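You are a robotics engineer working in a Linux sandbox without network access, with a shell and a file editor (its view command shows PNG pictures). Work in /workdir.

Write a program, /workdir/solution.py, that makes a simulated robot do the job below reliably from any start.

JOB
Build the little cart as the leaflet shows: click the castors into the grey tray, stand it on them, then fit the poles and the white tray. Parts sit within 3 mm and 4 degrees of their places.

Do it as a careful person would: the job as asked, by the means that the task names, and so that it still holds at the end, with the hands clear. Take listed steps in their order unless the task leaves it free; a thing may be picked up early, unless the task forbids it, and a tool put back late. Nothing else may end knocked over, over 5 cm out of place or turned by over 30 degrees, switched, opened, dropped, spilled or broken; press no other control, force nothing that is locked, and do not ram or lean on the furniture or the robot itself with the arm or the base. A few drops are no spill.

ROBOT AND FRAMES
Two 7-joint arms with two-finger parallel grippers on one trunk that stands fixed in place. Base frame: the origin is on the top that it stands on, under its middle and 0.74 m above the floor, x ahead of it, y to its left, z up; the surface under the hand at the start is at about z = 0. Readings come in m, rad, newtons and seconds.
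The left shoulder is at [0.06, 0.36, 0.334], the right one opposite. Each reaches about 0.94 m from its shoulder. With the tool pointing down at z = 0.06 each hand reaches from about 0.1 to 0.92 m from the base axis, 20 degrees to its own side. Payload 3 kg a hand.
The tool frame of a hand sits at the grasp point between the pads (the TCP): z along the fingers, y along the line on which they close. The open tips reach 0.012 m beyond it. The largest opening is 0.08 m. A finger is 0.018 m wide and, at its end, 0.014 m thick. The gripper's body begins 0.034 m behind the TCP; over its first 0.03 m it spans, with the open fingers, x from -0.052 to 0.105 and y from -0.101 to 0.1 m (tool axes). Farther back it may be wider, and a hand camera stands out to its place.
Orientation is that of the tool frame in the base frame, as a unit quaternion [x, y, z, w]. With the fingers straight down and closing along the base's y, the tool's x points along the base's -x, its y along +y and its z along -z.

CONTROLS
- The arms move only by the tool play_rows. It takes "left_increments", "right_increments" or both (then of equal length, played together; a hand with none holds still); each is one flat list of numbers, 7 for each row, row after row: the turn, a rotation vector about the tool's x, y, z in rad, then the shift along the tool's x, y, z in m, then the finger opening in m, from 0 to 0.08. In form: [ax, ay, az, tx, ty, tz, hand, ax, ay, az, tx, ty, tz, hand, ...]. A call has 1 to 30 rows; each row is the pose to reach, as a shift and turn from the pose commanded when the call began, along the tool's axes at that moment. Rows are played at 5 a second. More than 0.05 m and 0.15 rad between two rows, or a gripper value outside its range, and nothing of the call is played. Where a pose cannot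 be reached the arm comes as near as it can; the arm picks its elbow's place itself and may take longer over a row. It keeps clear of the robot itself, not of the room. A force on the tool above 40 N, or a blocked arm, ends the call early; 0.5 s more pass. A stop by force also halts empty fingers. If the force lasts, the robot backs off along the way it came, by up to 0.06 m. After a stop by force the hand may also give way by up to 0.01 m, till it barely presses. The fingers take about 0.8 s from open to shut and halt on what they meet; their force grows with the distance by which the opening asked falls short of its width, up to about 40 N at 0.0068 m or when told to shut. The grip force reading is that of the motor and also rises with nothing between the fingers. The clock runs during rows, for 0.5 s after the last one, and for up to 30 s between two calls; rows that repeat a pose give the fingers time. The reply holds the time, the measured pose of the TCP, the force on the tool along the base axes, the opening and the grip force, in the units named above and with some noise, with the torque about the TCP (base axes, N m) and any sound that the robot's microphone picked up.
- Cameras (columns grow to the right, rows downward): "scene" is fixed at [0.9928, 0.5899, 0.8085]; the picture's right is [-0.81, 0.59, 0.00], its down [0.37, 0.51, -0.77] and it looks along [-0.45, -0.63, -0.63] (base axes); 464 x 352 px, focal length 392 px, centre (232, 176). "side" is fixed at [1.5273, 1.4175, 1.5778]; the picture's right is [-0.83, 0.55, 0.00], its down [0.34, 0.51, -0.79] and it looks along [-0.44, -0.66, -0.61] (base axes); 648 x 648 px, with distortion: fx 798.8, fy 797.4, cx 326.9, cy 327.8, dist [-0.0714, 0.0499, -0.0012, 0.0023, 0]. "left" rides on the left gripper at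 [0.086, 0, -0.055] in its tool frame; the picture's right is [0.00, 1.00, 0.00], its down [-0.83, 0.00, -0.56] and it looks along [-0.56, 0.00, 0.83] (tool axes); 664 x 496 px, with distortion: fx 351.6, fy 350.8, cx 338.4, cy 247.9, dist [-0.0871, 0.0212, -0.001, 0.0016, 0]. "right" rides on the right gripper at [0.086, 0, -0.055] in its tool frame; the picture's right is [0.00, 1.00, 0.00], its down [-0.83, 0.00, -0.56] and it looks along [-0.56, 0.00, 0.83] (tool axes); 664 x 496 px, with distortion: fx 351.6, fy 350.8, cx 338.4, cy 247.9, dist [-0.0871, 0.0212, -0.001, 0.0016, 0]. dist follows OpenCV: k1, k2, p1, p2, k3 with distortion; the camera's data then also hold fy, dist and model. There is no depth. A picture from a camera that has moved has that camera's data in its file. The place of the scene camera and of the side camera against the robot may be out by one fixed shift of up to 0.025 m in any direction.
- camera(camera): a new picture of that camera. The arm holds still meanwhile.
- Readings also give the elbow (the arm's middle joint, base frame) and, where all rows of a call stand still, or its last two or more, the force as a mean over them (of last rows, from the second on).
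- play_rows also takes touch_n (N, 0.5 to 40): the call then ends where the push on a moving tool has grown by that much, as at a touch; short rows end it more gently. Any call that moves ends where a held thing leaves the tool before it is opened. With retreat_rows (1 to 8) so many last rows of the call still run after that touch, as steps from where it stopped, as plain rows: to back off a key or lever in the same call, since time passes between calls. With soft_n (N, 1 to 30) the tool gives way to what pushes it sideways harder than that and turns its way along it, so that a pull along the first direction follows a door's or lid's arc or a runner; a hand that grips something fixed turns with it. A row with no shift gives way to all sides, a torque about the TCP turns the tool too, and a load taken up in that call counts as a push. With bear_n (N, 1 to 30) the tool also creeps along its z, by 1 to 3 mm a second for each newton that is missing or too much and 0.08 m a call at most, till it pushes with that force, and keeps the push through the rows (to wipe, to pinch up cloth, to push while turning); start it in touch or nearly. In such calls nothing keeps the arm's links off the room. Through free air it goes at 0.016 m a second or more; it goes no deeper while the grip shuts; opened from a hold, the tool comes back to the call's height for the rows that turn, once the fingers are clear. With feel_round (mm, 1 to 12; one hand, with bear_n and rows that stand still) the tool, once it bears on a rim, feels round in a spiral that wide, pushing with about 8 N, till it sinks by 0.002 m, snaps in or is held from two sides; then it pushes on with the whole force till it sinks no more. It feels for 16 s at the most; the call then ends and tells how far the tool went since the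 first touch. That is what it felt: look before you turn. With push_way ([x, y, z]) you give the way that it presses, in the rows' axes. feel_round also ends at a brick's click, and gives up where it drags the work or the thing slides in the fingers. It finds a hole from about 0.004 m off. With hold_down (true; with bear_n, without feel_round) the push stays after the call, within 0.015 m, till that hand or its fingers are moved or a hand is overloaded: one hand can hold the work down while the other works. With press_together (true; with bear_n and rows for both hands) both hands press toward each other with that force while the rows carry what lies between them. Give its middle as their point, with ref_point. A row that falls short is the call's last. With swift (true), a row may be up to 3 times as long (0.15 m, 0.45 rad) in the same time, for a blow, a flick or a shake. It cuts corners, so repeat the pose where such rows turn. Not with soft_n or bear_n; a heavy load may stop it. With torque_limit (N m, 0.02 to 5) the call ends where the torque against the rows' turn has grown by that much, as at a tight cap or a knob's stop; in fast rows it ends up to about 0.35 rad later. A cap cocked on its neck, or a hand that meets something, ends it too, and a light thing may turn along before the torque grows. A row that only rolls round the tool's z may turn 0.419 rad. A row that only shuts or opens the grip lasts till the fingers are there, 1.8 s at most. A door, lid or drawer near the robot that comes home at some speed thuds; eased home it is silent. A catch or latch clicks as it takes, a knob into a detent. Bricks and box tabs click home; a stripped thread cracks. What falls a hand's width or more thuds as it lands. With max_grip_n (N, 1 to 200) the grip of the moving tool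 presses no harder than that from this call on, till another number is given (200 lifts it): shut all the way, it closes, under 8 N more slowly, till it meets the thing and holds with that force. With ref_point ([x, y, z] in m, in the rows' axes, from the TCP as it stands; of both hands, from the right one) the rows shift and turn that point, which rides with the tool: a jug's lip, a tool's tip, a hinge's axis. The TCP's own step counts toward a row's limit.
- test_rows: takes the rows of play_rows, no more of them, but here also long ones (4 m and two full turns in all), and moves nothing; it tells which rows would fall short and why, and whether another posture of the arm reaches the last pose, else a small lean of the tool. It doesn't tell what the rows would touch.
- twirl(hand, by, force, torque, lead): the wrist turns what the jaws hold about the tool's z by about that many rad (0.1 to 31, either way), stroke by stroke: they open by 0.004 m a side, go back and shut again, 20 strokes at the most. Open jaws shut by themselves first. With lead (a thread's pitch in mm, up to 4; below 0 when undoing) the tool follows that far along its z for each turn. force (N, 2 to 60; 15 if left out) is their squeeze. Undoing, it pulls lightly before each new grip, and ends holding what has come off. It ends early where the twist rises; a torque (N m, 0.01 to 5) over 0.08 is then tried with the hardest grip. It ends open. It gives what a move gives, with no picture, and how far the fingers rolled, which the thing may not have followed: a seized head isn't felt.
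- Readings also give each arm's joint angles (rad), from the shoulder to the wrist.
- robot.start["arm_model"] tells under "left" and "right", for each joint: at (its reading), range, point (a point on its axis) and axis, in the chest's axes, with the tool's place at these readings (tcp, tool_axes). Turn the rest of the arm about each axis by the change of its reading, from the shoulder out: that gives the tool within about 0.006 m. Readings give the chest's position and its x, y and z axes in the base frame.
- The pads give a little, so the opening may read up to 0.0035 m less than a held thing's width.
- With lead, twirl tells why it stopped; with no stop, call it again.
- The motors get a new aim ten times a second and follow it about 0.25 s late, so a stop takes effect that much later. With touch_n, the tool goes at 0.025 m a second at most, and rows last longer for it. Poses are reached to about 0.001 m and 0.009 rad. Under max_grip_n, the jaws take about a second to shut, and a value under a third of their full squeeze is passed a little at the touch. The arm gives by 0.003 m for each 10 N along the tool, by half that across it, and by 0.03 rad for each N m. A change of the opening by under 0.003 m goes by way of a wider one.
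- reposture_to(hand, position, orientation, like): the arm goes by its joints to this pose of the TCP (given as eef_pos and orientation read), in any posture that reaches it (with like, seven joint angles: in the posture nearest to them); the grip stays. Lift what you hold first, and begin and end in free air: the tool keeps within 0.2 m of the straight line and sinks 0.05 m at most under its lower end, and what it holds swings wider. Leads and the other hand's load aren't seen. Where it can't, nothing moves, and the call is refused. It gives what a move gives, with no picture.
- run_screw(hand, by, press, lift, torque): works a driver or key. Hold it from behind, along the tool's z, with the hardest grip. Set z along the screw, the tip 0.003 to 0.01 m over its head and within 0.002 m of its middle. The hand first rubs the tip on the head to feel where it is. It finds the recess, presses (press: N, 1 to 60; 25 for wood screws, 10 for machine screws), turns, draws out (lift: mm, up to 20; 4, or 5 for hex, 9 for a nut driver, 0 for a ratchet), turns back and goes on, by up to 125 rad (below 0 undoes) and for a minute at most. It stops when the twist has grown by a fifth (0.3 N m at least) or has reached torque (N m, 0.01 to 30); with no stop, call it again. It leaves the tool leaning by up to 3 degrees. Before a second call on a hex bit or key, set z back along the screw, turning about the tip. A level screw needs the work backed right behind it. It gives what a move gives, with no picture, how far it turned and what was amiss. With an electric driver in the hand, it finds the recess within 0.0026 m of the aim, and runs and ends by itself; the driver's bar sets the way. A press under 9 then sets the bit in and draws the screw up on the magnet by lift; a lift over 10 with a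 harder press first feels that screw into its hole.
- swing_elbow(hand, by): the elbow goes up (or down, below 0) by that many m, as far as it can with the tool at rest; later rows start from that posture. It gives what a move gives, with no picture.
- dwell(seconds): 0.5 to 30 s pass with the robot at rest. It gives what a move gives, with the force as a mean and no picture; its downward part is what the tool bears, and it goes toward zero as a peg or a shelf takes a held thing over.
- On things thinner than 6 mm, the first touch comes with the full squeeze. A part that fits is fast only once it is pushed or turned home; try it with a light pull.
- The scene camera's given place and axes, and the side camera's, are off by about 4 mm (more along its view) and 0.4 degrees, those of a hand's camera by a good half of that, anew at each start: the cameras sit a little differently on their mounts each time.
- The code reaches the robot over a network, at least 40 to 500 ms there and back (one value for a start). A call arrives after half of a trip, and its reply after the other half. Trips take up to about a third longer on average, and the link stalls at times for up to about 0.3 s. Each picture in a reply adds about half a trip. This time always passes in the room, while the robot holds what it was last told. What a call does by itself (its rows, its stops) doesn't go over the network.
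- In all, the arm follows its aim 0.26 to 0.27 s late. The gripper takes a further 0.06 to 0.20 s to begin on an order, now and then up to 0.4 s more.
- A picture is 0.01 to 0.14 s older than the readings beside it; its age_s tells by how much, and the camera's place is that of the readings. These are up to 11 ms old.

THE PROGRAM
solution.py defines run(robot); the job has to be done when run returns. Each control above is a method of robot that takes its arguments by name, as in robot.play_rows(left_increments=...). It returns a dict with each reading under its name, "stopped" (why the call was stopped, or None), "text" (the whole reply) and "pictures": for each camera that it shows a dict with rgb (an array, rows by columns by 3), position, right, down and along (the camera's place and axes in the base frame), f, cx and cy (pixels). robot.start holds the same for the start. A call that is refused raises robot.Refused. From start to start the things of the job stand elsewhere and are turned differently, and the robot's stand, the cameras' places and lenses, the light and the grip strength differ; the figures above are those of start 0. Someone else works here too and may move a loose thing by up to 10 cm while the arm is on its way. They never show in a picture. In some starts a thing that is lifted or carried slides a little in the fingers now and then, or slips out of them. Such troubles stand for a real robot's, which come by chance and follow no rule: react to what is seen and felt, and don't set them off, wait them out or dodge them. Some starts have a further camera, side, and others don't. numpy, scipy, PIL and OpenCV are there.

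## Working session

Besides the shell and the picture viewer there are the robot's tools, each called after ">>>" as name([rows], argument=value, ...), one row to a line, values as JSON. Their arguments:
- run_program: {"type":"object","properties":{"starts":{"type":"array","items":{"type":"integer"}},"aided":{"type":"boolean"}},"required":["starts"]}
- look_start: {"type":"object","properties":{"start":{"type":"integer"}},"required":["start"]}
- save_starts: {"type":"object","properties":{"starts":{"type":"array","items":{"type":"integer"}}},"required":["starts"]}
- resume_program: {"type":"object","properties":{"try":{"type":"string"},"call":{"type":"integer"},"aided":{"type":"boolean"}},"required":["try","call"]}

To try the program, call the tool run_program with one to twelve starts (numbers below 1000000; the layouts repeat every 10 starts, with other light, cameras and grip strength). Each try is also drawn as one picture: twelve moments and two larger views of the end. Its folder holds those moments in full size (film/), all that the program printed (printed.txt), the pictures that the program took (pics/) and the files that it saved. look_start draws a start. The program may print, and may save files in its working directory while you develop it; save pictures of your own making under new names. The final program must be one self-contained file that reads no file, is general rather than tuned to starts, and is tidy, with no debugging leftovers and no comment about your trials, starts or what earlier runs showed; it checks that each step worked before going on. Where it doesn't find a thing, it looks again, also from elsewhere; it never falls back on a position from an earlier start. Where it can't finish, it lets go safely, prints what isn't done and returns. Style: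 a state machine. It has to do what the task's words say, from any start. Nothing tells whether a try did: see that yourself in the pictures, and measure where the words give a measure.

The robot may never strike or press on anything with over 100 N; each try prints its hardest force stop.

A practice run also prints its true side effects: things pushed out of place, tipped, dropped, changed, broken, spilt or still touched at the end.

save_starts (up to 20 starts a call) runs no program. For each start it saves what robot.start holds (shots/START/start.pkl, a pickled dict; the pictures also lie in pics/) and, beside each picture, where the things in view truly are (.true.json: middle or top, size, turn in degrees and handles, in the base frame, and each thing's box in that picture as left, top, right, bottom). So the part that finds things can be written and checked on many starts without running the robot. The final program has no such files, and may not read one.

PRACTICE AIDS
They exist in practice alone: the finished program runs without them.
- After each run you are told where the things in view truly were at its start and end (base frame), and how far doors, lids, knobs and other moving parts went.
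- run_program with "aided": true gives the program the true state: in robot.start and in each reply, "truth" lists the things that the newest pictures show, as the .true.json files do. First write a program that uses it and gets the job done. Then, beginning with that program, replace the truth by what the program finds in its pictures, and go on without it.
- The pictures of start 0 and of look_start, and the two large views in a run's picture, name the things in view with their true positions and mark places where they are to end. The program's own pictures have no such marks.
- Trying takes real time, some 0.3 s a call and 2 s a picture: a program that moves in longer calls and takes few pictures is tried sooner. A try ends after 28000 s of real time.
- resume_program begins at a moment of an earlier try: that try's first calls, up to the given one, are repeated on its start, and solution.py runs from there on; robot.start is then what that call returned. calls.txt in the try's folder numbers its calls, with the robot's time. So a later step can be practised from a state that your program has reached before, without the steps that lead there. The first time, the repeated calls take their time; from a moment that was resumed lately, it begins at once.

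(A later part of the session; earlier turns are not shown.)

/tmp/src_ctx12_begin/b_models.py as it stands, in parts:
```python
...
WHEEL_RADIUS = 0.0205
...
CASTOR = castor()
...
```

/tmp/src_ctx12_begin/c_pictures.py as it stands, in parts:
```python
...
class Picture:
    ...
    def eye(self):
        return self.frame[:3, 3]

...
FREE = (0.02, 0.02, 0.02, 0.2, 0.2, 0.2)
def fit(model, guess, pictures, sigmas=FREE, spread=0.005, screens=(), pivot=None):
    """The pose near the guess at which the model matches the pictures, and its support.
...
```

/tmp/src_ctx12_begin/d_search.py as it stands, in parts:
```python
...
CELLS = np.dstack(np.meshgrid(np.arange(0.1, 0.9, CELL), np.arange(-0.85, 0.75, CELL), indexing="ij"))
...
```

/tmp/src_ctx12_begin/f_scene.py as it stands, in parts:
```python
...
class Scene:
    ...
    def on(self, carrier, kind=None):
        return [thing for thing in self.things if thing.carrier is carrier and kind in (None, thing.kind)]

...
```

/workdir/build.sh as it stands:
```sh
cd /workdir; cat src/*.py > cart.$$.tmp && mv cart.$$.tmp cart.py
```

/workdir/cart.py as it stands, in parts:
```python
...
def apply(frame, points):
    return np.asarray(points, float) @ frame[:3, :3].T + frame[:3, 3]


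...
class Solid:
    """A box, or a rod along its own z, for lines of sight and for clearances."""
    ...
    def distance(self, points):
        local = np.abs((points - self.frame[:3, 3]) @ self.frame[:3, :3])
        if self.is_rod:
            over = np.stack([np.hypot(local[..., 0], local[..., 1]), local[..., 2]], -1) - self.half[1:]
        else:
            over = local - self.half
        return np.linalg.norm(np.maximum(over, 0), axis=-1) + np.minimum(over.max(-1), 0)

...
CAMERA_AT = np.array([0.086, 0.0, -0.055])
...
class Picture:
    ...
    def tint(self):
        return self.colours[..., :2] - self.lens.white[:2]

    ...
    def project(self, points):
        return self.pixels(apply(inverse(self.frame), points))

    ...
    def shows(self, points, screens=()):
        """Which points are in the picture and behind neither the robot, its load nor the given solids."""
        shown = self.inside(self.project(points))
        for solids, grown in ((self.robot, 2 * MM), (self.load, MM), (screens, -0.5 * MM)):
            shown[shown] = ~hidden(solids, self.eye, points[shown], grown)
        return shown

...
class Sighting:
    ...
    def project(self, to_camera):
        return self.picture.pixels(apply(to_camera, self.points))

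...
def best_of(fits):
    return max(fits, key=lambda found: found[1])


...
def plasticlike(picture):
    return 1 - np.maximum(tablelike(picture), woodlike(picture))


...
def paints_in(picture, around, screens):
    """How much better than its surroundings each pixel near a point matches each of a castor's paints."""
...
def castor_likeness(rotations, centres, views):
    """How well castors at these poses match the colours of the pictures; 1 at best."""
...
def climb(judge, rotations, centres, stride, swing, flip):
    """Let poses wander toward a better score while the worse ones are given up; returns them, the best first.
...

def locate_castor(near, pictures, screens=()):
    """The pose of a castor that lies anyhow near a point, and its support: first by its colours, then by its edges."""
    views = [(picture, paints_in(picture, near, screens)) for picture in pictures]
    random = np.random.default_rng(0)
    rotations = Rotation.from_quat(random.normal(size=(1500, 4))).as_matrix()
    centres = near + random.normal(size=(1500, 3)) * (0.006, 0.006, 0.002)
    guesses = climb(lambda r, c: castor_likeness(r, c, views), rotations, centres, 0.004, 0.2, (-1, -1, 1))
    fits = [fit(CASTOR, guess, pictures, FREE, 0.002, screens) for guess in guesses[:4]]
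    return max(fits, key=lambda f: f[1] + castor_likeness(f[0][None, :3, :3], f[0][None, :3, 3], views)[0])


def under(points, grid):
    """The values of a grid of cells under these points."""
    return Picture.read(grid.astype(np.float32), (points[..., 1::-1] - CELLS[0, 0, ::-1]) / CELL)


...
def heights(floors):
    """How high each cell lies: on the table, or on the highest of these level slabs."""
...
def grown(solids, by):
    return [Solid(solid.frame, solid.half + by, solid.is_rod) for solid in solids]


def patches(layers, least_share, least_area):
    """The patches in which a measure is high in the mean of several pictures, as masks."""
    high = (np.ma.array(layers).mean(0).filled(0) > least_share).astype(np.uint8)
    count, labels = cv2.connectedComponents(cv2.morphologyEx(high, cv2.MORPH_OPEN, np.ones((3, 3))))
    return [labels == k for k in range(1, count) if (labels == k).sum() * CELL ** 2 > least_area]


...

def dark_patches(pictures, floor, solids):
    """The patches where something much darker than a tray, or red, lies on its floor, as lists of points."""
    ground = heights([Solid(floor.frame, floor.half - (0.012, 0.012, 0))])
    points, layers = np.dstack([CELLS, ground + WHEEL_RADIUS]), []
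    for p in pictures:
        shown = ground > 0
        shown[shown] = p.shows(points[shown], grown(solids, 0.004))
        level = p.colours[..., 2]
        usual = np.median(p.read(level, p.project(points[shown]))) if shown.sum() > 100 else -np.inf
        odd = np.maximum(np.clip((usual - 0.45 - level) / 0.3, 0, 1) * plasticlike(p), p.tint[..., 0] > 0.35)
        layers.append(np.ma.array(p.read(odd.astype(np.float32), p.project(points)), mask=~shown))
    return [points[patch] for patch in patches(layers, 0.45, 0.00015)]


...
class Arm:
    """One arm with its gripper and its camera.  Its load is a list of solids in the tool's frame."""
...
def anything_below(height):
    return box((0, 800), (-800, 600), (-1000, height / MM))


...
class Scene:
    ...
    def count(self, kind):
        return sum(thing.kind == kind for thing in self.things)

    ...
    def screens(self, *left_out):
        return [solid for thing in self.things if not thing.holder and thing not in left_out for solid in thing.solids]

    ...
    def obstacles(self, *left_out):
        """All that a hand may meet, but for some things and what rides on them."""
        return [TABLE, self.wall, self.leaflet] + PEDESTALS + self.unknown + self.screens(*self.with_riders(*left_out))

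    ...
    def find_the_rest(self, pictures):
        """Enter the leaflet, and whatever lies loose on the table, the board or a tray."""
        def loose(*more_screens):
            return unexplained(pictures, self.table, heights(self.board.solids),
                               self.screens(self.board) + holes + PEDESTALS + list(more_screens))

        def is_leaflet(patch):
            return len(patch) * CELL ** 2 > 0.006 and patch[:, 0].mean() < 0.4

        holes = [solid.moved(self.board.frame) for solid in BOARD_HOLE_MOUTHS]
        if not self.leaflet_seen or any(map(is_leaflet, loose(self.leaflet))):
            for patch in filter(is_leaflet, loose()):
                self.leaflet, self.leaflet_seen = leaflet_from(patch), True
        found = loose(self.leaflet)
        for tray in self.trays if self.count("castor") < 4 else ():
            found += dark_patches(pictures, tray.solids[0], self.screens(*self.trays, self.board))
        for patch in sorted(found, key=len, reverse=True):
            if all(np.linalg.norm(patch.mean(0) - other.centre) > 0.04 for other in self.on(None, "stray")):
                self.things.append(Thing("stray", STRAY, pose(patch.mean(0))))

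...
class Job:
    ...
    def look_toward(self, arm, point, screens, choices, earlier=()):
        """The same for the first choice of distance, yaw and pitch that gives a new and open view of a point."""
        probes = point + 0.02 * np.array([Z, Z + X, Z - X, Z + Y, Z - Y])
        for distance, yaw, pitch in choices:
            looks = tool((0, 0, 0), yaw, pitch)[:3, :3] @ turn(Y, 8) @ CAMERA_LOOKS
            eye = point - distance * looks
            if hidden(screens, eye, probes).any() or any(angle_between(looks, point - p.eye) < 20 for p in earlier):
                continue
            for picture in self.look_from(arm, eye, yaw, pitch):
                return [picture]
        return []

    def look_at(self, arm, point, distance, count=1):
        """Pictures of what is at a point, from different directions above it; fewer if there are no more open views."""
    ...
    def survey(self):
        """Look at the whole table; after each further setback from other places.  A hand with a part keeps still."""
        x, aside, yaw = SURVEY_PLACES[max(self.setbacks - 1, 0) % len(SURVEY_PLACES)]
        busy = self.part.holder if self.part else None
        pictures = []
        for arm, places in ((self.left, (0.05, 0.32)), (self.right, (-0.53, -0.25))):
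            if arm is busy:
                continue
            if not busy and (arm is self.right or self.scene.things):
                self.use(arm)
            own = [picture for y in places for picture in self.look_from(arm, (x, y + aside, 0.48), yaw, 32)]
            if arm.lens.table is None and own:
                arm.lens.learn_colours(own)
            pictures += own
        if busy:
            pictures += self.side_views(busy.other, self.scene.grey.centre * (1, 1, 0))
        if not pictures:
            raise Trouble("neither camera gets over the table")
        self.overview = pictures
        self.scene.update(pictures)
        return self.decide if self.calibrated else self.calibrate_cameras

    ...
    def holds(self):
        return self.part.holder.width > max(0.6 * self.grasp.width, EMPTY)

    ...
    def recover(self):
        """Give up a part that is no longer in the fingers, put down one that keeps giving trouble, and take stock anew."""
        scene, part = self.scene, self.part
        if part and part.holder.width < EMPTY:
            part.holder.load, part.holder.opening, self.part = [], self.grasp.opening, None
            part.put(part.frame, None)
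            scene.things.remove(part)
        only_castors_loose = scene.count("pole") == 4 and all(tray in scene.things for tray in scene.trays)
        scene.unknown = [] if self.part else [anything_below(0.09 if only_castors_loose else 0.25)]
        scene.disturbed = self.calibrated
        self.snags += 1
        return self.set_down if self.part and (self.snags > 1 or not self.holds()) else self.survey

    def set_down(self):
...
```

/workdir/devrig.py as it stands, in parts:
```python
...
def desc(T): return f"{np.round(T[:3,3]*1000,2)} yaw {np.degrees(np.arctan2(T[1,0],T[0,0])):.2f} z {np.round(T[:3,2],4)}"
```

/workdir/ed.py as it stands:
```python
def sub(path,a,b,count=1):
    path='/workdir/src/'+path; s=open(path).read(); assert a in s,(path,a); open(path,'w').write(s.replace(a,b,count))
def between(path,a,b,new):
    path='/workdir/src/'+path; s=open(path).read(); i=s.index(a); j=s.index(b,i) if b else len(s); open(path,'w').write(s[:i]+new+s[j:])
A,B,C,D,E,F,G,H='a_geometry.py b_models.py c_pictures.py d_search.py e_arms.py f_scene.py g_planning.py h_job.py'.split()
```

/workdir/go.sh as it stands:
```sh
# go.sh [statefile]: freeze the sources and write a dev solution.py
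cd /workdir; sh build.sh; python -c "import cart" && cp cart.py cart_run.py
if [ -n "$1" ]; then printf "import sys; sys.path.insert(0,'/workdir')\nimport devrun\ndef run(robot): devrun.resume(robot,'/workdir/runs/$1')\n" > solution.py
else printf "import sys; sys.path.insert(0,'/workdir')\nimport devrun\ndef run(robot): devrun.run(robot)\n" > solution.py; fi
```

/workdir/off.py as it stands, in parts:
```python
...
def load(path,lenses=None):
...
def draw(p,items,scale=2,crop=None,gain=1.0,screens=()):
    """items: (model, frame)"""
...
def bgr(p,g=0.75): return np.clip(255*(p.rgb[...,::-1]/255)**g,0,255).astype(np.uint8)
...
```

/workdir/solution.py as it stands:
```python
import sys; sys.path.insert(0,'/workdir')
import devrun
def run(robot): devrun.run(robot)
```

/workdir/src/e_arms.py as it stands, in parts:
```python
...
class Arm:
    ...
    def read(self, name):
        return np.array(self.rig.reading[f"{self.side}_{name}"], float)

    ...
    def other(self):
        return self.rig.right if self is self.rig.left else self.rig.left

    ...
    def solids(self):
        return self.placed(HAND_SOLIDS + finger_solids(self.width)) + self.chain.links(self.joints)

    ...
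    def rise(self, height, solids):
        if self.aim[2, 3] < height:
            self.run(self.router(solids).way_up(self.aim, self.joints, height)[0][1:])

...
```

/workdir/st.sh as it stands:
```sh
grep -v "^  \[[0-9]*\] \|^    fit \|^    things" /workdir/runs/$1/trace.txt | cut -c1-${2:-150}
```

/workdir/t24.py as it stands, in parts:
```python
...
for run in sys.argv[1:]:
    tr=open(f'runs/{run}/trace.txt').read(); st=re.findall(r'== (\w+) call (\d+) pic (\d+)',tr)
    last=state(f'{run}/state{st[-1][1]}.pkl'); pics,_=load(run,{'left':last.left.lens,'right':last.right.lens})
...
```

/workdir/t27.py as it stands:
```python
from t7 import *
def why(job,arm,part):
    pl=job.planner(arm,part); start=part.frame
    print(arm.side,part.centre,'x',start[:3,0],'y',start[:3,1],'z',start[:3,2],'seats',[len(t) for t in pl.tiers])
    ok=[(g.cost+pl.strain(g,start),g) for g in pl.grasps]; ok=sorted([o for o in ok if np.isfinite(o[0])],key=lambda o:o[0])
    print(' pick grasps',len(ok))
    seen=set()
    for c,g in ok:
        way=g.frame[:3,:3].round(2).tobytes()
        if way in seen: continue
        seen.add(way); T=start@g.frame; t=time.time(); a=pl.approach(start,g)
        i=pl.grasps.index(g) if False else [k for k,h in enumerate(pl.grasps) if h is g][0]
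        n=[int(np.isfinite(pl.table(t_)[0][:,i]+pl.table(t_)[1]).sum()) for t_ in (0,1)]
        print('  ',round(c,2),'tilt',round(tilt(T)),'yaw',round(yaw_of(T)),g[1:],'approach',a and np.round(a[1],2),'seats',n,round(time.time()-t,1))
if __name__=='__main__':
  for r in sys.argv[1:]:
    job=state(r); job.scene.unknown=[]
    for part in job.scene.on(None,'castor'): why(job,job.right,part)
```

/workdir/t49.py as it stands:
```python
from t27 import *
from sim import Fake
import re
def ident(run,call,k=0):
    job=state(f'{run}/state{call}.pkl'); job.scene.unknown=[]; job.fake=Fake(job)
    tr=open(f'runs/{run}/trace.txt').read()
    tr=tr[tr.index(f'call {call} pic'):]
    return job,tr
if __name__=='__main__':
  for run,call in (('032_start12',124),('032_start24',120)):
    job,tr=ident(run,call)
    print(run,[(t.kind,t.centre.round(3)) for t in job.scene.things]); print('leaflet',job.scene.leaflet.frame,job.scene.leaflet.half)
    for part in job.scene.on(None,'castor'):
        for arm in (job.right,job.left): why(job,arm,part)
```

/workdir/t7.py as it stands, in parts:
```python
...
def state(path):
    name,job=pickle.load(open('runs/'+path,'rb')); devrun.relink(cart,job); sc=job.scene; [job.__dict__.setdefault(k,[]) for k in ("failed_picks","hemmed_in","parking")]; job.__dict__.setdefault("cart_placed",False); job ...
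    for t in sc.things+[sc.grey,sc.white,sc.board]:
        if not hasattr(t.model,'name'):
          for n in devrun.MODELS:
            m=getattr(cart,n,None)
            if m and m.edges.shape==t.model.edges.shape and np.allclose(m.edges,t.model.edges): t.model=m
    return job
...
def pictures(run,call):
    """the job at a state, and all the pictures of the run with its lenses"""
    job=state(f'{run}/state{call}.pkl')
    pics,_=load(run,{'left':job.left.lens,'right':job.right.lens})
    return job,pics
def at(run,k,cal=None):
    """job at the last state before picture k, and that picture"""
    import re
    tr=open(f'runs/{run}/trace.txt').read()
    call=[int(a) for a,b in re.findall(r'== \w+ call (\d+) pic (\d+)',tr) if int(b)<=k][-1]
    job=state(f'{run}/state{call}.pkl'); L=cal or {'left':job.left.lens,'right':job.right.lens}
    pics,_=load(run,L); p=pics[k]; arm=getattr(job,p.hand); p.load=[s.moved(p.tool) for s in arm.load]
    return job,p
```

```bash
cd /workdir && cat > /tmp/e.py <<'E'
from ed import *
sub(H,'''        only_castors_loose = scene.count("pole") == 4 and all(tray in scene.things for tray in scene.trays)
        scene.unknown = [] if self.part else [anything_below(0.09 if only_castors_loose else 0.25)]
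        scene.disturbed = self.calibrated
        self.snags += 1
        return self.set_down if self.part and (self.snags > 1 or not self.holds()) else self.survey
''','''        scene.unknown, scene.disturbed = [], self.calibrated
        self.snags += 1
        if self.part:
            return self.set_down if self.snags > 1 or not self.holds() else self.survey
        only_castors_loose = scene.count("pole") == 4 and all(tray in scene.things for tray in scene.trays)
        height = 0.09 if only_castors_loose else 0.25
        for arm in (self.left, self.right):
            arm.rise(height + 0.1, scene.obstacles())
        scene.unknown = [anything_below(height)]
        return self.survey
''')
E
python /tmp/e.py; sh st.sh 034_start13 200 | tail -n +20 | head -120
```

```text
stray [ 0.47   -0.2616  0.0205] [ 0.4755 -0.2603  0.0193] [-0.871  -0.4855 -0.0749] 0.6618067623313141
stray [ 0.3292 -0.3577  0.0207] [ 0.3342 -0.3587  0.0226] [-0.6969  0.0939 -0.711 ] 0.8474359014930665
plan right castor [ 0.3342 -0.3587  0.0226] tilts 21 20 (np.float64(0.058), np.float64(0.04370017308525566), 6, True) [ 0.34   -0.55    0.0225]
== place call 102 pic 31 t 287 real 410 cpu 92
== lay_down call 115 pic 31 t 314 real 464 cpu 99
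  laid [ 0.3401 -0.5496  0.0295] [ 0.002  -0.7044 -0.7098]
== survey call 118 pic 31 t 319 real 473 cpu 99
== fetch_castor call 131 pic 35 t 345 real 517 cpu 105
stray [ 0.5415 -0.6099  0.0205] [ 0.5421 -0.6093  0.0196] [ 0.5557 -0.8273  0.0828] 0.8094733338205747
stray [ 0.4698 -0.2615  0.0205] [ 0.4749 -0.2585  0.0183] [-0.8414 -0.526  -0.1238] 0.6964081119695431
stray [ 0.3424 -0.5505  0.0205] [ 0.3453 -0.5477  0.0214] [ 0.0572 -0.7165 -0.6953] 0.8383927714145453
plan right castor [ 0.3453 -0.5477  0.0214] tilts 16 30 (0.056, 0.036, 0.3, False) [ 0.5575 -0.2095  0.0683]
== place call 152 pic 43 t 407 real 611 cpu 124
  DROPPED castor [ 0.5572 -0.2086  0.1045] 0.0001
place: dropped on purpose
== recover call 156 pic 43 t 418 real 628 cpu 124
== survey call 156 pic 43 t 418 real 628 cpu 124
== fetch_castor call 167 pic 47 t 444 real 662 cpu 129
stray [ 0.5419 -0.6098  0.0205] [ 0.5422 -0.6093  0.0193] [ 0.5536 -0.8288  0.0814] 0.8394911921218926
stray [ 0.519  -0.2552  0.0205] [ 0.519  -0.2552  0.0205] [0. 0. 1.] 0
stray [ 0.4663 -0.2604  0.0205] [ 0.4663 -0.2604  0.0205] [0. 0. 1.] 0
plan right castor [ 0.5422 -0.6093  0.0193] tilts 25 70 (0.044, 0.036, 3.0, False) [0.5565 0.0365 0.0686]
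fetch_castor: the castor is not where it was
== recover call 181 pic 51 t 479 real 705 cpu 135
== survey call 181 pic 51 t 479 real 705 cpu 135
== fetch_castor call 192 pic 55 t 504 real 738 cpu 140
stray [ 0.5203 -0.2564  0.0205] [ 0.5203 -0.2564  0.0205] [0. 0. 1.] 0
stray [ 0.4937 -0.5976  0.0205] [ 0.4928 -0.5958  0.0195] [ 0.5206 -0.8323  0.1906] 0.744030674617861
stray [ 0.4668 -0.2603  0.0205] [ 0.4668 -0.2603  0.0205] [0. 0. 1.] 0
plan right castor [ 0.4928 -0.5958  0.0195] tilts 1 5 (0.056, 0.036, 0.3, False) [ 0.28   -0.55    0.0225]
== place call 232 pic 59 t 598 real 877 cpu 187
== lay_down call 242 pic 59 t 614 real 906 cpu 189
  laid [ 0.2795 -0.5499  0.0205] [ 0.9959 -0.0024  0.0901]
== survey call 245 pic 59 t 620 real 915 cpu 189
== fetch_castor call 257 pic 63 t 641 real 941 cpu 193
stray [ 0.5203 -0.2562  0.0205] [ 0.5203 -0.2562  0.0205] [0. 0. 1.] 0
stray [ 0.4668 -0.2603  0.0205] [ 0.4668 -0.2603  0.0205] [0. 0. 1.] 0
stray [ 0.2825 -0.5481  0.0205] [ 0.2806 -0.5488  0.0191] [ 0.9963 -0.0049  0.086 ] 0.7391846401857538
plan right castor [ 0.2806 -0.5488  0.0191] tilts 25 70 (0.056, 0.036, 2.3, False) [ 0.6332 -0.4376  0.0511]
== place call 276 pic 66 t 687 real 996 cpu 204
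    hold 1 0.7 [-0.   0.4  0.2] 3.6
    hold 4 0.69 [ 0.1  0.4 -0.5] 5.1
    hold 36 0.69 [ 0.1  0.4 -0.5] 5.1
  miss [ 0.2 -1.5 16.8]
  high 12.7 False [-0.2  0.1  0.7]
  felt [-1.1 -1.7  1.4] False t: 716.4
left_eef_pos: [0.5071, -0.1658, 0.239]
left_orientation: [0.514, 0.804, -0.161, 0.253]
left_wrist_force: [-0.3, 0.8, 0.2]
left_mean force: [0.11, -0.01, -0.03]
left_torque: [-0.01, -0.01, -0.03]
left_grip_width: 0.08
left_finger_force: 0.0
left_joint angles: [0.302, 0.429, 0.565, 2.063, -0.
== fetch_castor call 287 pic 68 t 719 real 1059 cpu 212
plan right castor [ 0.6329 -0.4374  0.0519] tilts 0 0 (0.056, 0.036, 0.0, False) [0.4004 0.0358 0.0688]
== place call 296 pic 70 t 743 real 1089 cpu 214
  DROPPED castor [ 0.4694 -0.019   0.1017] 0.0002
place: dropped on purpose
== recover call 299 pic 70 t 752 real 1103 cpu 214
== survey call 299 pic 70 t 752 real 1103 cpu 214
== fetch_castor call 308 pic 72 t 770 real 1126 cpu 216
stray [ 0.5179 -0.2543  0.0205] [ 0.5179 -0.2543  0.0205] [0. 0. 1.] 0
stray [ 0.4914 -0.0329  0.0491] [ 0.4735 -0.0418  0.0516] [ 0.8175 -0.5739  0.0477] 0.467388030556406
stray [ 0.4642 -0.2591  0.0205] [ 0.4642 -0.2591  0.0205] [0. 0. 1.] 0
fetch_castor: no further castor is found
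== recover call 312 pic 74 t 781 real 1143 cpu 221
== survey call 312 pic 74 t 781 real 1143 cpu 221
== fetch_castor call 322 pic 78 t 808 real 1176 cpu 224
stray [ 0.5196 -0.2567  0.0205] [ 0.5196 -0.2567  0.0205] [0. 0. 1.] 0
stray [ 0.4668 -0.2604  0.0205] [ 0.4668 -0.2604  0.0205] [0. 0. 1.] 0
fetch_castor: no further castor is found
== recover call 322 pic 78 t 808 real 1177 cpu 225
== survey call 322 pic 78 t 808 real 1177 cpu 225
== fetch_castor call 332 pic 82 t 832 real 1207 cpu 229
stray [ 0.5193 -0.2551  0.0205] [ 0.5193 -0.2551  0.0205] [0. 0. 1.] 0
stray [ 0.4665 -0.261   0.0205] [ 0.4665 -0.261   0.0205] [0. 0. 1.] 0
fetch_castor: no further castor is found
== recover call 332 pic 82 t 832 real 1208 cpu 230
== survey call 332 pic 82 t 832 real 1208 cpu 230
== fetch_castor call 342 pic 86 t 856 real 1239 cpu 233
stray [ 0.5203 -0.2564  0.0205] [ 0.5203 -0.2564  0.0205] [0. 0. 1.] 0
stray [ 0.4666 -0.2603  0.0205] [ 0.4666 -0.2603  0.0205] [0. 0. 1.] 0
stray [ 0.4573 -0.0467  0.0487] [ 0.4744 -0.0428  0.0517] [ 0.8072 -0.576   0.1292] 0.5043020519787302
plan right castor [ 0.4744 -0.0428  0.0517] tilts 48 50 (0.044, 0.036, 1.0, False) [ 0.5575 -0.2094  0.0683]
== place call 354 pic 90 t 892 real 1282 cpu 241
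    hold 1 0.74 [ 0.2 -0.8  0.4] 3.1
    hold 4 0.74 [ 0.2 -0.8  0.4] 3.1
    hold 36 0.74 [ 0.2 -0.8  0.4] 3.1
  miss [-0.3 -0.9 16.3]
  high -0.1 True [-0.8 -1.4  3.9]
== fetch_castor call 366 pic 93 t 932 real 1364 cpu 257
fetch_castor: no further castor is found
== recover call 366 pic 93 t 932 real 1364 cpu 257
== survey call 366 pic 93 t 932 real 1364 cpu 257
== fetch_castor call 377 pic 97 t 959 real 1396 cpu 262
stray [ 0.519  -0.2552  0.0205] [ 0.519  -0.2552  0.0205] [0. 0. 1.] 0
stray [ 0.4663 -0.2612  0.0205] [ 0.4663 -0.2612  0.0205] [0. 0. 1.] 0
fetch_castor: no further castor is found
== recover call 377 pic 97 t 959 real 1396 cpu 262
== survey call 377 pic 97 t 959 real 1396 cpu 262
== fetch_castor call 387 pic 101 t 982 real 1425 cpu 267
stray [ 0.5202 -0.2569  0.0205] [ 0.5202 -0.2569  0.0205] [0. 0. 1.] 0
stray [ 0.4669 -0.2607  0.0205] [ 0.4669 -0.2607  0.0205] [0. 0. 1.] 0
fetch_castor: no further castor is found
== recover call 387 pic 101 t 982 real 1426 cpu 268
== survey call 387 pic 101 t 982 real 1426 cpu 268
== fetch_castor call 393 pic 103 t 1001 real 1446 cpu 270
stray [ 0.5176 -0.254   0.0205] [ 0.5176 -0.254   0.0205] [0. 0. 1.] 0
stray [ 0.465  -0.2595  0.0205] [ 0.465  -0.2595  0.0205] [0. 0. 1.] 0
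fetch_castor: no further castor is found
== recover call 393 pic 103 t 1001 real 1447 cpu 271
== survey call 393 pic 103 t 1001 real 1447 cpu 271
== fetch_castor call 403 pic 107 t 1024 real 1478 cpu 276
stray [ 0.5189 -0.258   0.0205] [ 0.5189 -0.258   0.0205] [0. 0. 1.] 0
stray [ 0.4663 -0.2612  0.0205] [ 0.4663 -0.2612  0.0205] [0. 0. 1.] 0
fetch_castor: no further castor is found
== recover call 403 pic 107 t 1024 real 1478 cpu 277
== survey call 403 pic 107 t 1024 real 1478 cpu 277
== fetch_castor call 413 pic 111 t 1050 real 1509 cpu 282
```

```bash
cd /workdir && cat > /tmp/e.py <<'E'
from ed import *
sub(H,'''        probes = point + 0.02 * np.array([Z, Z + X, Z - X, Z + Y, Z - Y])
''','''        probes = point + 0.02 * np.array([Z, Z + X, Z - X, Z + Y, Z - Y])
        probes = probes[[all(solid.distance(probe) > 0.008 for solid in screens) for probe in probes]]
''')
E
python /tmp/e.py; cat > t61.py <<'E'
from t7 import *
job,pics=pictures('034_start13',322)
ims=[]
for k in (76,77,84,85,72,73,86,87):
    p=pics[k]; px=p.project(np.array([0.474,-0.042,0.052])); print(k,p.hand,p.eye.round(2),px)
    s=4 if k in(76,77,84,85) else 2
    im=cv2.getRectSubPix(bgr(p),(400//s,400//s),tuple(map(float,px))); ims.append(cv2.resize(im,(400,400),interpolation=cv2.INTER_CUBIC))
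cv2.imwrite('v/a.png',np.vstack([np.hstack(ims[:4]),np.hstack(ims[4:])]))
E
python t61.py
```

```text
76 right [ 0.5  -0.48  0.48] [631.8249 380.9323]
77 right [ 0.5  -0.2   0.48] [456.6769 279.3456]
84 right [ 0.44 -0.45  0.48] [651.1219 260.2069]
85 right [ 0.44 -0.17  0.48] [437.2062 260.6111]
72 right [ 0.48 -0.03  0.27] [318.7019 168.8995]
73 right [ 0.39 -0.03  0.25] [313.7216 172.9954]
86 right [ 0.44 -0.04  0.27] [339.5008 225.1268]
87 right [ 0.36 -0.04  0.25] [341.3965 223.0946]
```

View /workdir/v/a.png

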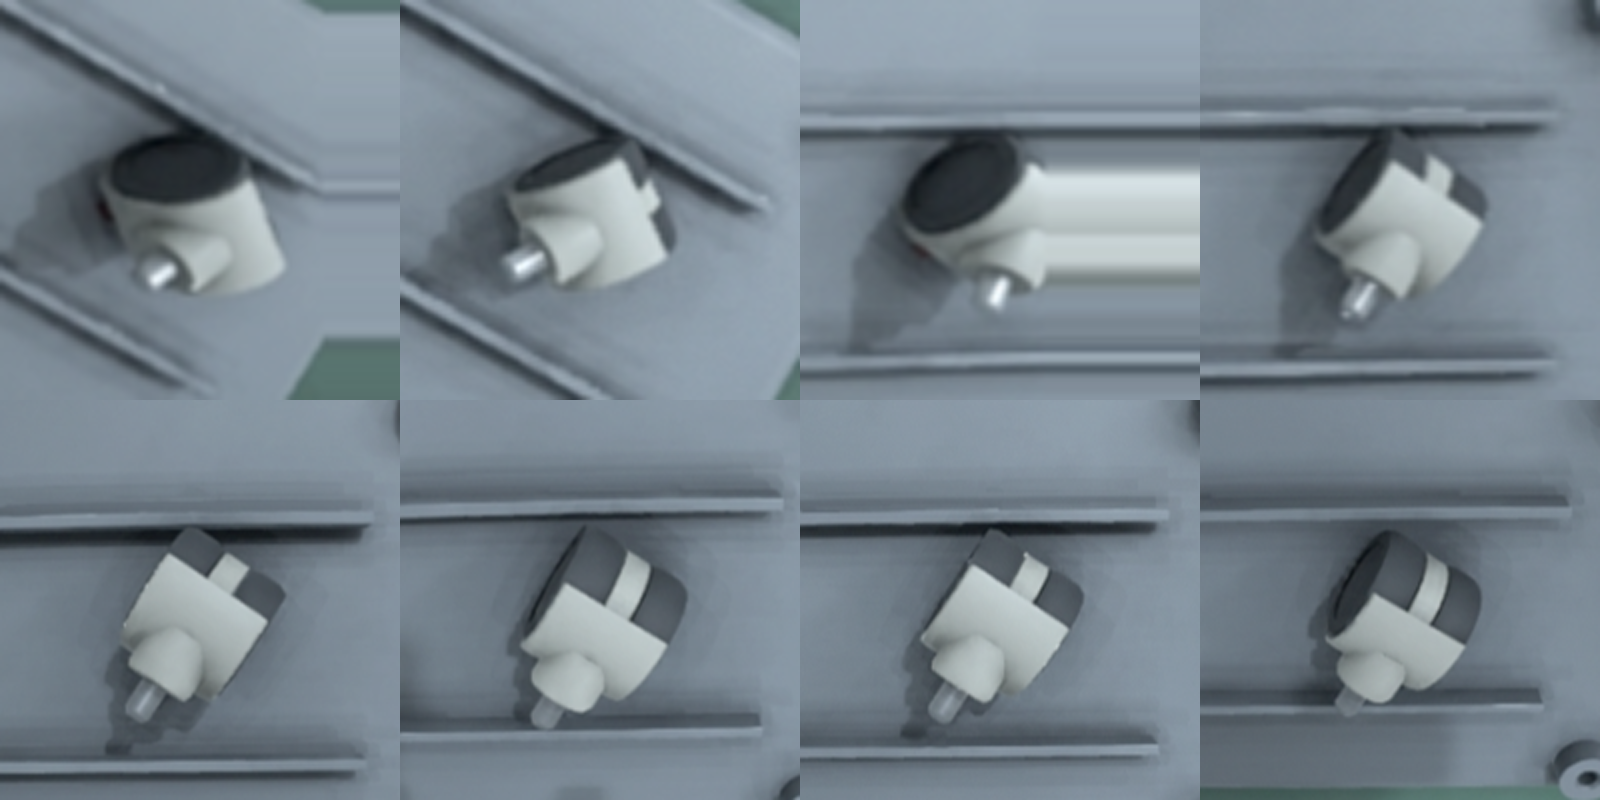

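```bash
cd /workdir && cat > t61.py <<'E'
from t7 import *
job,pics=pictures('034_start13',308); sc=job.scene
ims=[]
for ks,near in (((72,73),[0.4914,-0.0329,0.0491]),((86,87),[0.4573,-0.0467,0.0487])):
    P=[pics[k] for k in ks]; scr=[s for t in sc.things if t.kind!='stray' for s in t.solids]
    T,share=locate_castor(np.array(near),P,scr); print(desc(T),T[:3,1],share)
    T2,share=locate_castor(T[:3,3],P,scr); print(desc(T2),T2[:3,1],share)
    ims+=[draw(p,[(CASTOR,T)],4,60,screens=scr) for p in P]
cv2.imwrite('v/a.png',np.hstack(ims))
E
python t61.py
```

```text
[474.49 -42.12  50.67] yaw 81.00 z [ 0.809 -0.582  0.082] [-0.5871 -0.7935  0.1605] 0.49886890053398364
[478.03 -41.85  50.54] yaw 131.18 z [ 0.812 -0.548  0.203] [-0.5675 -0.8217  0.0526] 0.7389228415634951
[474.54 -42.68  51.81] yaw 94.44 z [ 0.814 -0.566  0.127] [-0.58   -0.8003  0.1524] 0.5094558456672831
[477.96 -41.5   50.08] yaw 141.83 z [ 0.809 -0.551  0.204] [-0.5655 -0.8247  0.0136] 0.7650500854628014
```

View /workdir/v/a.png

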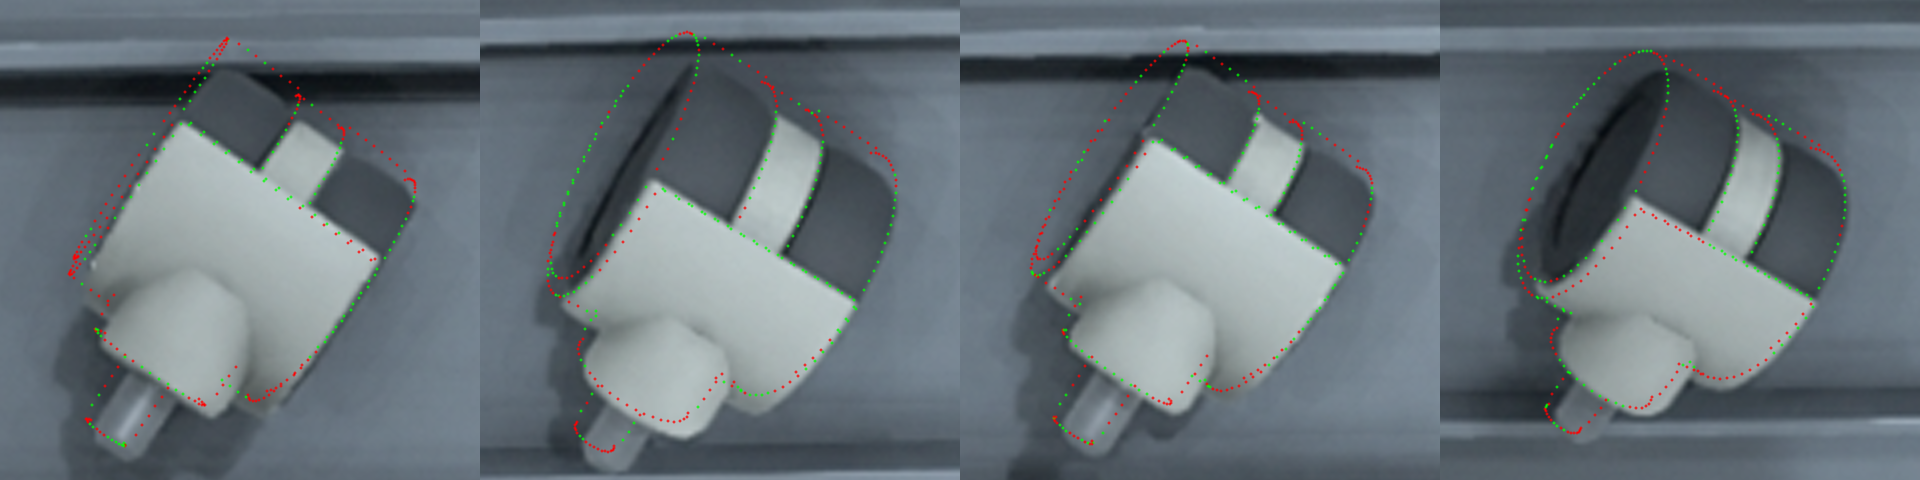

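```bash
cd /workdir && cat > /tmp/e.py <<'E'
from ed import *
between(D,'def locate_castor(','def under(','''def locate_castor(near, pictures, screens=(), rounds=3):
    """The pose of a castor that lies anyhow near a point, and its support: first by its colours, then by its edges.

    After a poor match it is sought again round the place that was found.
    """
    views = [(picture, paints_in(picture, near, screens)) for picture in pictures]
    random = np.random.default_rng(rounds)
    rotations = Rotation.from_quat(random.normal(size=(1500, 4))).as_matrix()
    centres = near + random.normal(size=(1500, 3)) * (0.006, 0.006, 0.002)
    guesses = climb(lambda r, c: castor_likeness(r, c, views), rotations, centres, 0.004, 0.2, (-1, -1, 1))
    fits = [fit(CASTOR, guess, pictures, FREE, 0.002, screens) for guess in guesses[:4]]
    best = max(fits, key=lambda f: f[1] + castor_likeness(f[0][None, :3, :3], f[0][None, :3, 3], views)[0])
    if best[1] > 0.7 or rounds == 1:
        return best
    return best_of([best, locate_castor(np.r_[best[0][:2, 3], near[2]], pictures, screens, rounds - 1)])


''')
between(D,'def dark_patches(',None,'''def odd_patches(pictures, floor, solids):
    """The patches where something red, or darker or lighter than a tray, lies on its floor, as lists of points."""
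    ground = heights([Solid(floor.frame, floor.half - (0.012, 0.012, 0))])
    points, layers = np.dstack([CELLS, ground + WHEEL_RADIUS]), []
    for p in pictures:
        shown = ground > 0
        shown[shown] = p.shows(points[shown], grown(solids, 0.004))
        if shown.sum() > 100:
            level = p.colours[..., 2] - np.median(p.read(p.colours[..., 2], p.project(points[shown])))
            odd = np.clip(np.maximum((-0.45 - level) / 0.3, (level - 0.15) / 0.1), 0, 1) * plasticlike(p)
            odd = np.maximum(odd, p.tint[..., 0] > 0.35).astype(np.float32)
            layers.append(np.ma.array(p.read(odd, p.project(points)), mask=~shown))
    return [points[patch] for patch in patches(layers, 0.45, 0.00015)] if layers else []


''')
sub(F,'dark_patches','odd_patches')
E
python /tmp/e.py; cat > t62.py <<'E'
from t7 import *
import re,glob
runs=sorted(r[5:] for r in glob.glob('runs/0*_start*') if int(r[5:8])>=26 and os.path.exists(r+'/trace.txt'))
for run in runs[int(sys.argv[1])::2]:
    tr=open(f'runs/{run}/trace.txt').read()
    st=re.findall(r'== (\w+) call (\d+) pic (\d+)',tr); pics=None; out=[]
    for i,(name,call,pic) in enumerate(st[:-1]):
        if name!='survey': continue
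        j=i+1+(st[i+1][0]=='calibrate_cameras')
        if j>=len(st) or st[j][0] not in('fetch_castor',): continue
        try: job=state(f'{run}/state{st[j][1]}.pkl')
        except Exception as e: continue
        if pics is None: pics,_=load(run,{'left':job.left.lens,'right':job.right.lens})
        P=pics[int(pic):int(st[i+1][2])]; sc=job.scene
        f=[(t.kind[0],p.mean(0).round(3),len(p)) for t in sc.trays for p in odd_patches(P,t.solids[0],sc.screens(*sc.trays,sc.board,*[x for x in sc.things if x.kind=='stray']))]
        out.append(f'{call}:{f}' if f else '.')
    print(run,' '.join(out).replace('array',''),flush=True)
E
(python t62.py 0 > /tmp/o1.txt 2>&1 &  python t62.py 1 > /tmp/o2.txt 2>&1; wait); cat /tmp/o1.txt /tmp/o2.txt | sort | cut -c1-600
```

```text
026_start2 .
026_start3 . . . 130:[('w', ([0.506, 0.352, 0.043]), 259)] 228:[('w', ([0.506, 0.329, 0.043]), 175)] . 278:[('w', ([0.51 , 0.36 , 0.043]), 164)] 299:[('g', ([0.558, 0.01 , 0.049]), 12)] 329:[('w', ([0.517, 0.333, 0.043]), 198)] . 379:[('w', ([0.518, 0.37 , 0.043]), 40)] 401:[('g', ([0.558, 0.01 , 0.049]), 12)]
027_start0 .
027_start3 .
027_start4 . . 87:[('w', ([0.578, 0.377, 0.042]), 221)]
027_start5 . .
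028_start3 . . 142:[('w', ([0.49 , 0.327, 0.042]), 117), ('w', ([0.54 , 0.334, 0.042]), 15)] . 172:[('w', ([0.506, 0.356, 0.042]), 213)] 183:[('g', ([0.558, 0.01 , 0.049]), 12)] 201:[('w', ([0.514, 0.331, 0.042]), 218)] . 231:[('w', ([0.515, 0.369, 0.042]), 68)] 242:[('g', ([0.558, 0.01 , 0.049]), 12)]
028_start5 . . 113:[('w', ([0.592, 0.377, 0.043]), 209)] . 155:[('g', ([0.53 , 0.018, 0.049]), 12)] . 193:[('w', ([0.592, 0.377, 0.043]), 213)] . .
028_start6 . . . 154:[('w', ([0.415, 0.189, 0.043]), 162)] . . . 242:[('w', ([0.403, 0.193, 0.043]), 36)] .
028_start7 . .
029_start11 . . . . . . . . 369:[('w', ([0.44 , 0.351, 0.043]), 153)] . . . 405:[('w', ([0.452, 0.364, 0.043]), 168)] .
029_start13 . . . . .
029_start15 . .
029_start16 . .
029_start8 . .
029_start9 0:[('w', ([0.479, 0.277, 0.042]), 22), ('w', ([0.504, 0.293, 0.042]), 40)] 132:[('w', ([0.509, 0.309, 0.042]), 299)] 177:[('w', ([0.52 , 0.313, 0.042]), 323)] .
030_start21 . . . .
030_start27 .
031_start31 0:[('w', ([0.432, 0.357, 0.043]), 210)] 84:[('w', ([0.428, 0.358, 0.043]), 135)] 136:[('w', ([0.428, 0.359, 0.043]), 113)] 193:[('w', ([0.427, 0.358, 0.043]), 106)]
031_start32 .
031_start33 . . .
031_start34 .
031_start38 . .
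031_start40 0:[('w', ([0.427, 0.331, 0.042]), 137)] 93:[('w', ([0.449, 0.331, 0.042]), 229)]
032_start12 . . . . . . . . . . .
032_start14 0:[('w', ([0.424, 0.341, 0.043]), 154)]
032_start22 .
032_start24 . . . 120:[('w', ([0.634, 0.31 , 0.043]), 18)] . . . . . .
033_start12 .
033_start22 .
034_start13 . . . . . . 299:[('g', ([ 0.48 , -0.061,  0.049]), 55), ('g', ([ 0.484, -0.028,  0.049]), 50)] 312:[('g', ([ 0.478, -0.039,  0.049]), 84)] 322:[('g', ([ 0.477, -0.039,  0.049]), 83)] 332:[('g', ([ 0.475, -0.042,  0.049]), 83)] . . 387:[('w', ([0.513, 0.359, 0.043]), 90)] . . . . .
034_start2 . .bash: 11828 Killed                     python t62.py 1 > /tmp/o2.txt 2>&1
```

```bash
cd /workdir && cat > /tmp/e.py <<'E'
from ed import *
between(D,'def odd_patches(',None,'''def odd_patches(pictures, floor, solids):
    """The patches on a tray's floor that are red, much darker, or lighter and less blue than it, as lists of points."""
    ground = heights([Solid(floor.frame, floor.half - (0.012, 0.012, 0))])
    points, layers = np.dstack([CELLS, ground + WHEEL_RADIUS]), []
    for p in pictures:
        shown = ground > 0
        shown[shown] = p.shows(points[shown], grown(solids, 0.004))
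        if shown.sum() > 100:
            red, blue, level = (p.colours - np.median(p.read(p.colours, p.project(points[shown])), 0)).transpose(2, 0, 1)
            darker, lighter = (-0.45 - level) / 0.3, np.minimum((level - 0.12) / 0.1, (red - blue - 0.07) / 0.04)
            odd = np.maximum(np.clip(np.maximum(darker, lighter), 0, 1) * plasticlike(p), p.tint[..., 0] > 0.35)
            layers.append(np.ma.array(p.read(odd.astype(np.float32), p.project(points)), mask=~shown))
    return [points[patch] for patch in patches(layers, 0.45, 0.00015)] if layers else []


''')
sub(F,'''            if all(np.linalg.norm(patch.mean(0) - other.centre) > 0.04 for other in self.on(None, "stray")):
''','''            known = [thing.centre for thing in self.things if thing.kind in ("stray", "castor")]
            if all(np.linalg.norm(patch.mean(0) - centre) > 0.04 for centre in known):
''')
E
python /tmp/e.py; sed -i 's/^    print(run,/    del pics; print(run,/' t62.py; sed -i 's/\[int(sys.argv\[1\])::2\]/[int(sys.argv[1])::6]/' t62.py; for i in 0 1 2 3 4 5; do python t62.py $i; done 2>&1 | sort | cut -c1-600
```

```text
026_start2 .
026_start3 . . . . . . . 299:[('g', ([0.558, 0.01 , 0.049]), 12)] . . . 401:[('g', ([0.558, 0.01 , 0.049]), 12)]
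027_start0 .
027_start3 .
027_start4 . . .
027_start5 . .
028_start3 . . . . . 183:[('g', ([0.558, 0.01 , 0.049]), 12)] . . . 242:[('g', ([0.558, 0.01 , 0.049]), 12)]
028_start5 . . . . 155:[('g', ([0.53 , 0.018, 0.049]), 12)] . . . .
028_start6 . . . . . . . . .
028_start7 . .
029_start11 . . . . . . . . . . . . . .
029_start13 . . . . .
029_start15 . .
029_start16 . .
029_start8 . .
029_start9 . . . .
030_start21 . . . .
030_start27 .
031_start31 . . . .
031_start32 .
031_start33 . . .
031_start34 .
031_start38 . .
031_start40 . .
032_start12 . . . . . . . . . . .
032_start14 .
032_start22 .
032_start24 . . . 120:[('w', ([0.634, 0.31 , 0.043]), 18)] . . . . . .
033_start12 .
033_start14 .
033_start22 .
033_start24 .
034_start13 . . . . . . 299:[('g', ([ 0.479, -0.06 ,  0.049]), 58), ('g', ([ 0.483, -0.029,  0.049]), 53)] 312:[('g', ([ 0.48 , -0.044,  0.049]), 103)] 322:[('g', ([ 0.479, -0.042,  0.049]), 100)] 332:[('g', ([ 0.474, -0.041,  0.049]), 91)] . . . . . . . .
034_start16 . . . .
034_start2 . .
034_start4 . .
```

```bash
cd /workdir && python - <<'E'
from t49 import *
job,tr=ident('034_start13',377)
class P: pass
def look(arm):
    p=P(); p.eye=apply(arm.tool,CAMERA_AT); return p
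cart.Arm.look=look
for s in job.scene.on(None,'stray'):
    print(s.centre,[p.eye for p in job.look_at(job.right,s.centre,0.22,2)])
E
cat > drops <<'E'
{"2":{"castor":[0.75,0,0,0.9,0,0,0.55,0,0,0.65],"until":"fetch_grey_tray"},
"13":{"castor":[0.6,0,0,0.85,0,0,0.7,0,0,0.95],"until":"fetch_grey_tray"},
"5":{"castor":[0.5,0,0.8,0,0,0.3,0,0,0.9],"until":"fetch_grey_tray"},
"9":{"castor":[0.8,0,0.65,0,0,0.4,0,0,0.7],"until":"fetch_grey_tray"}}
E
sh go.sh
```

```text
(no output)
```

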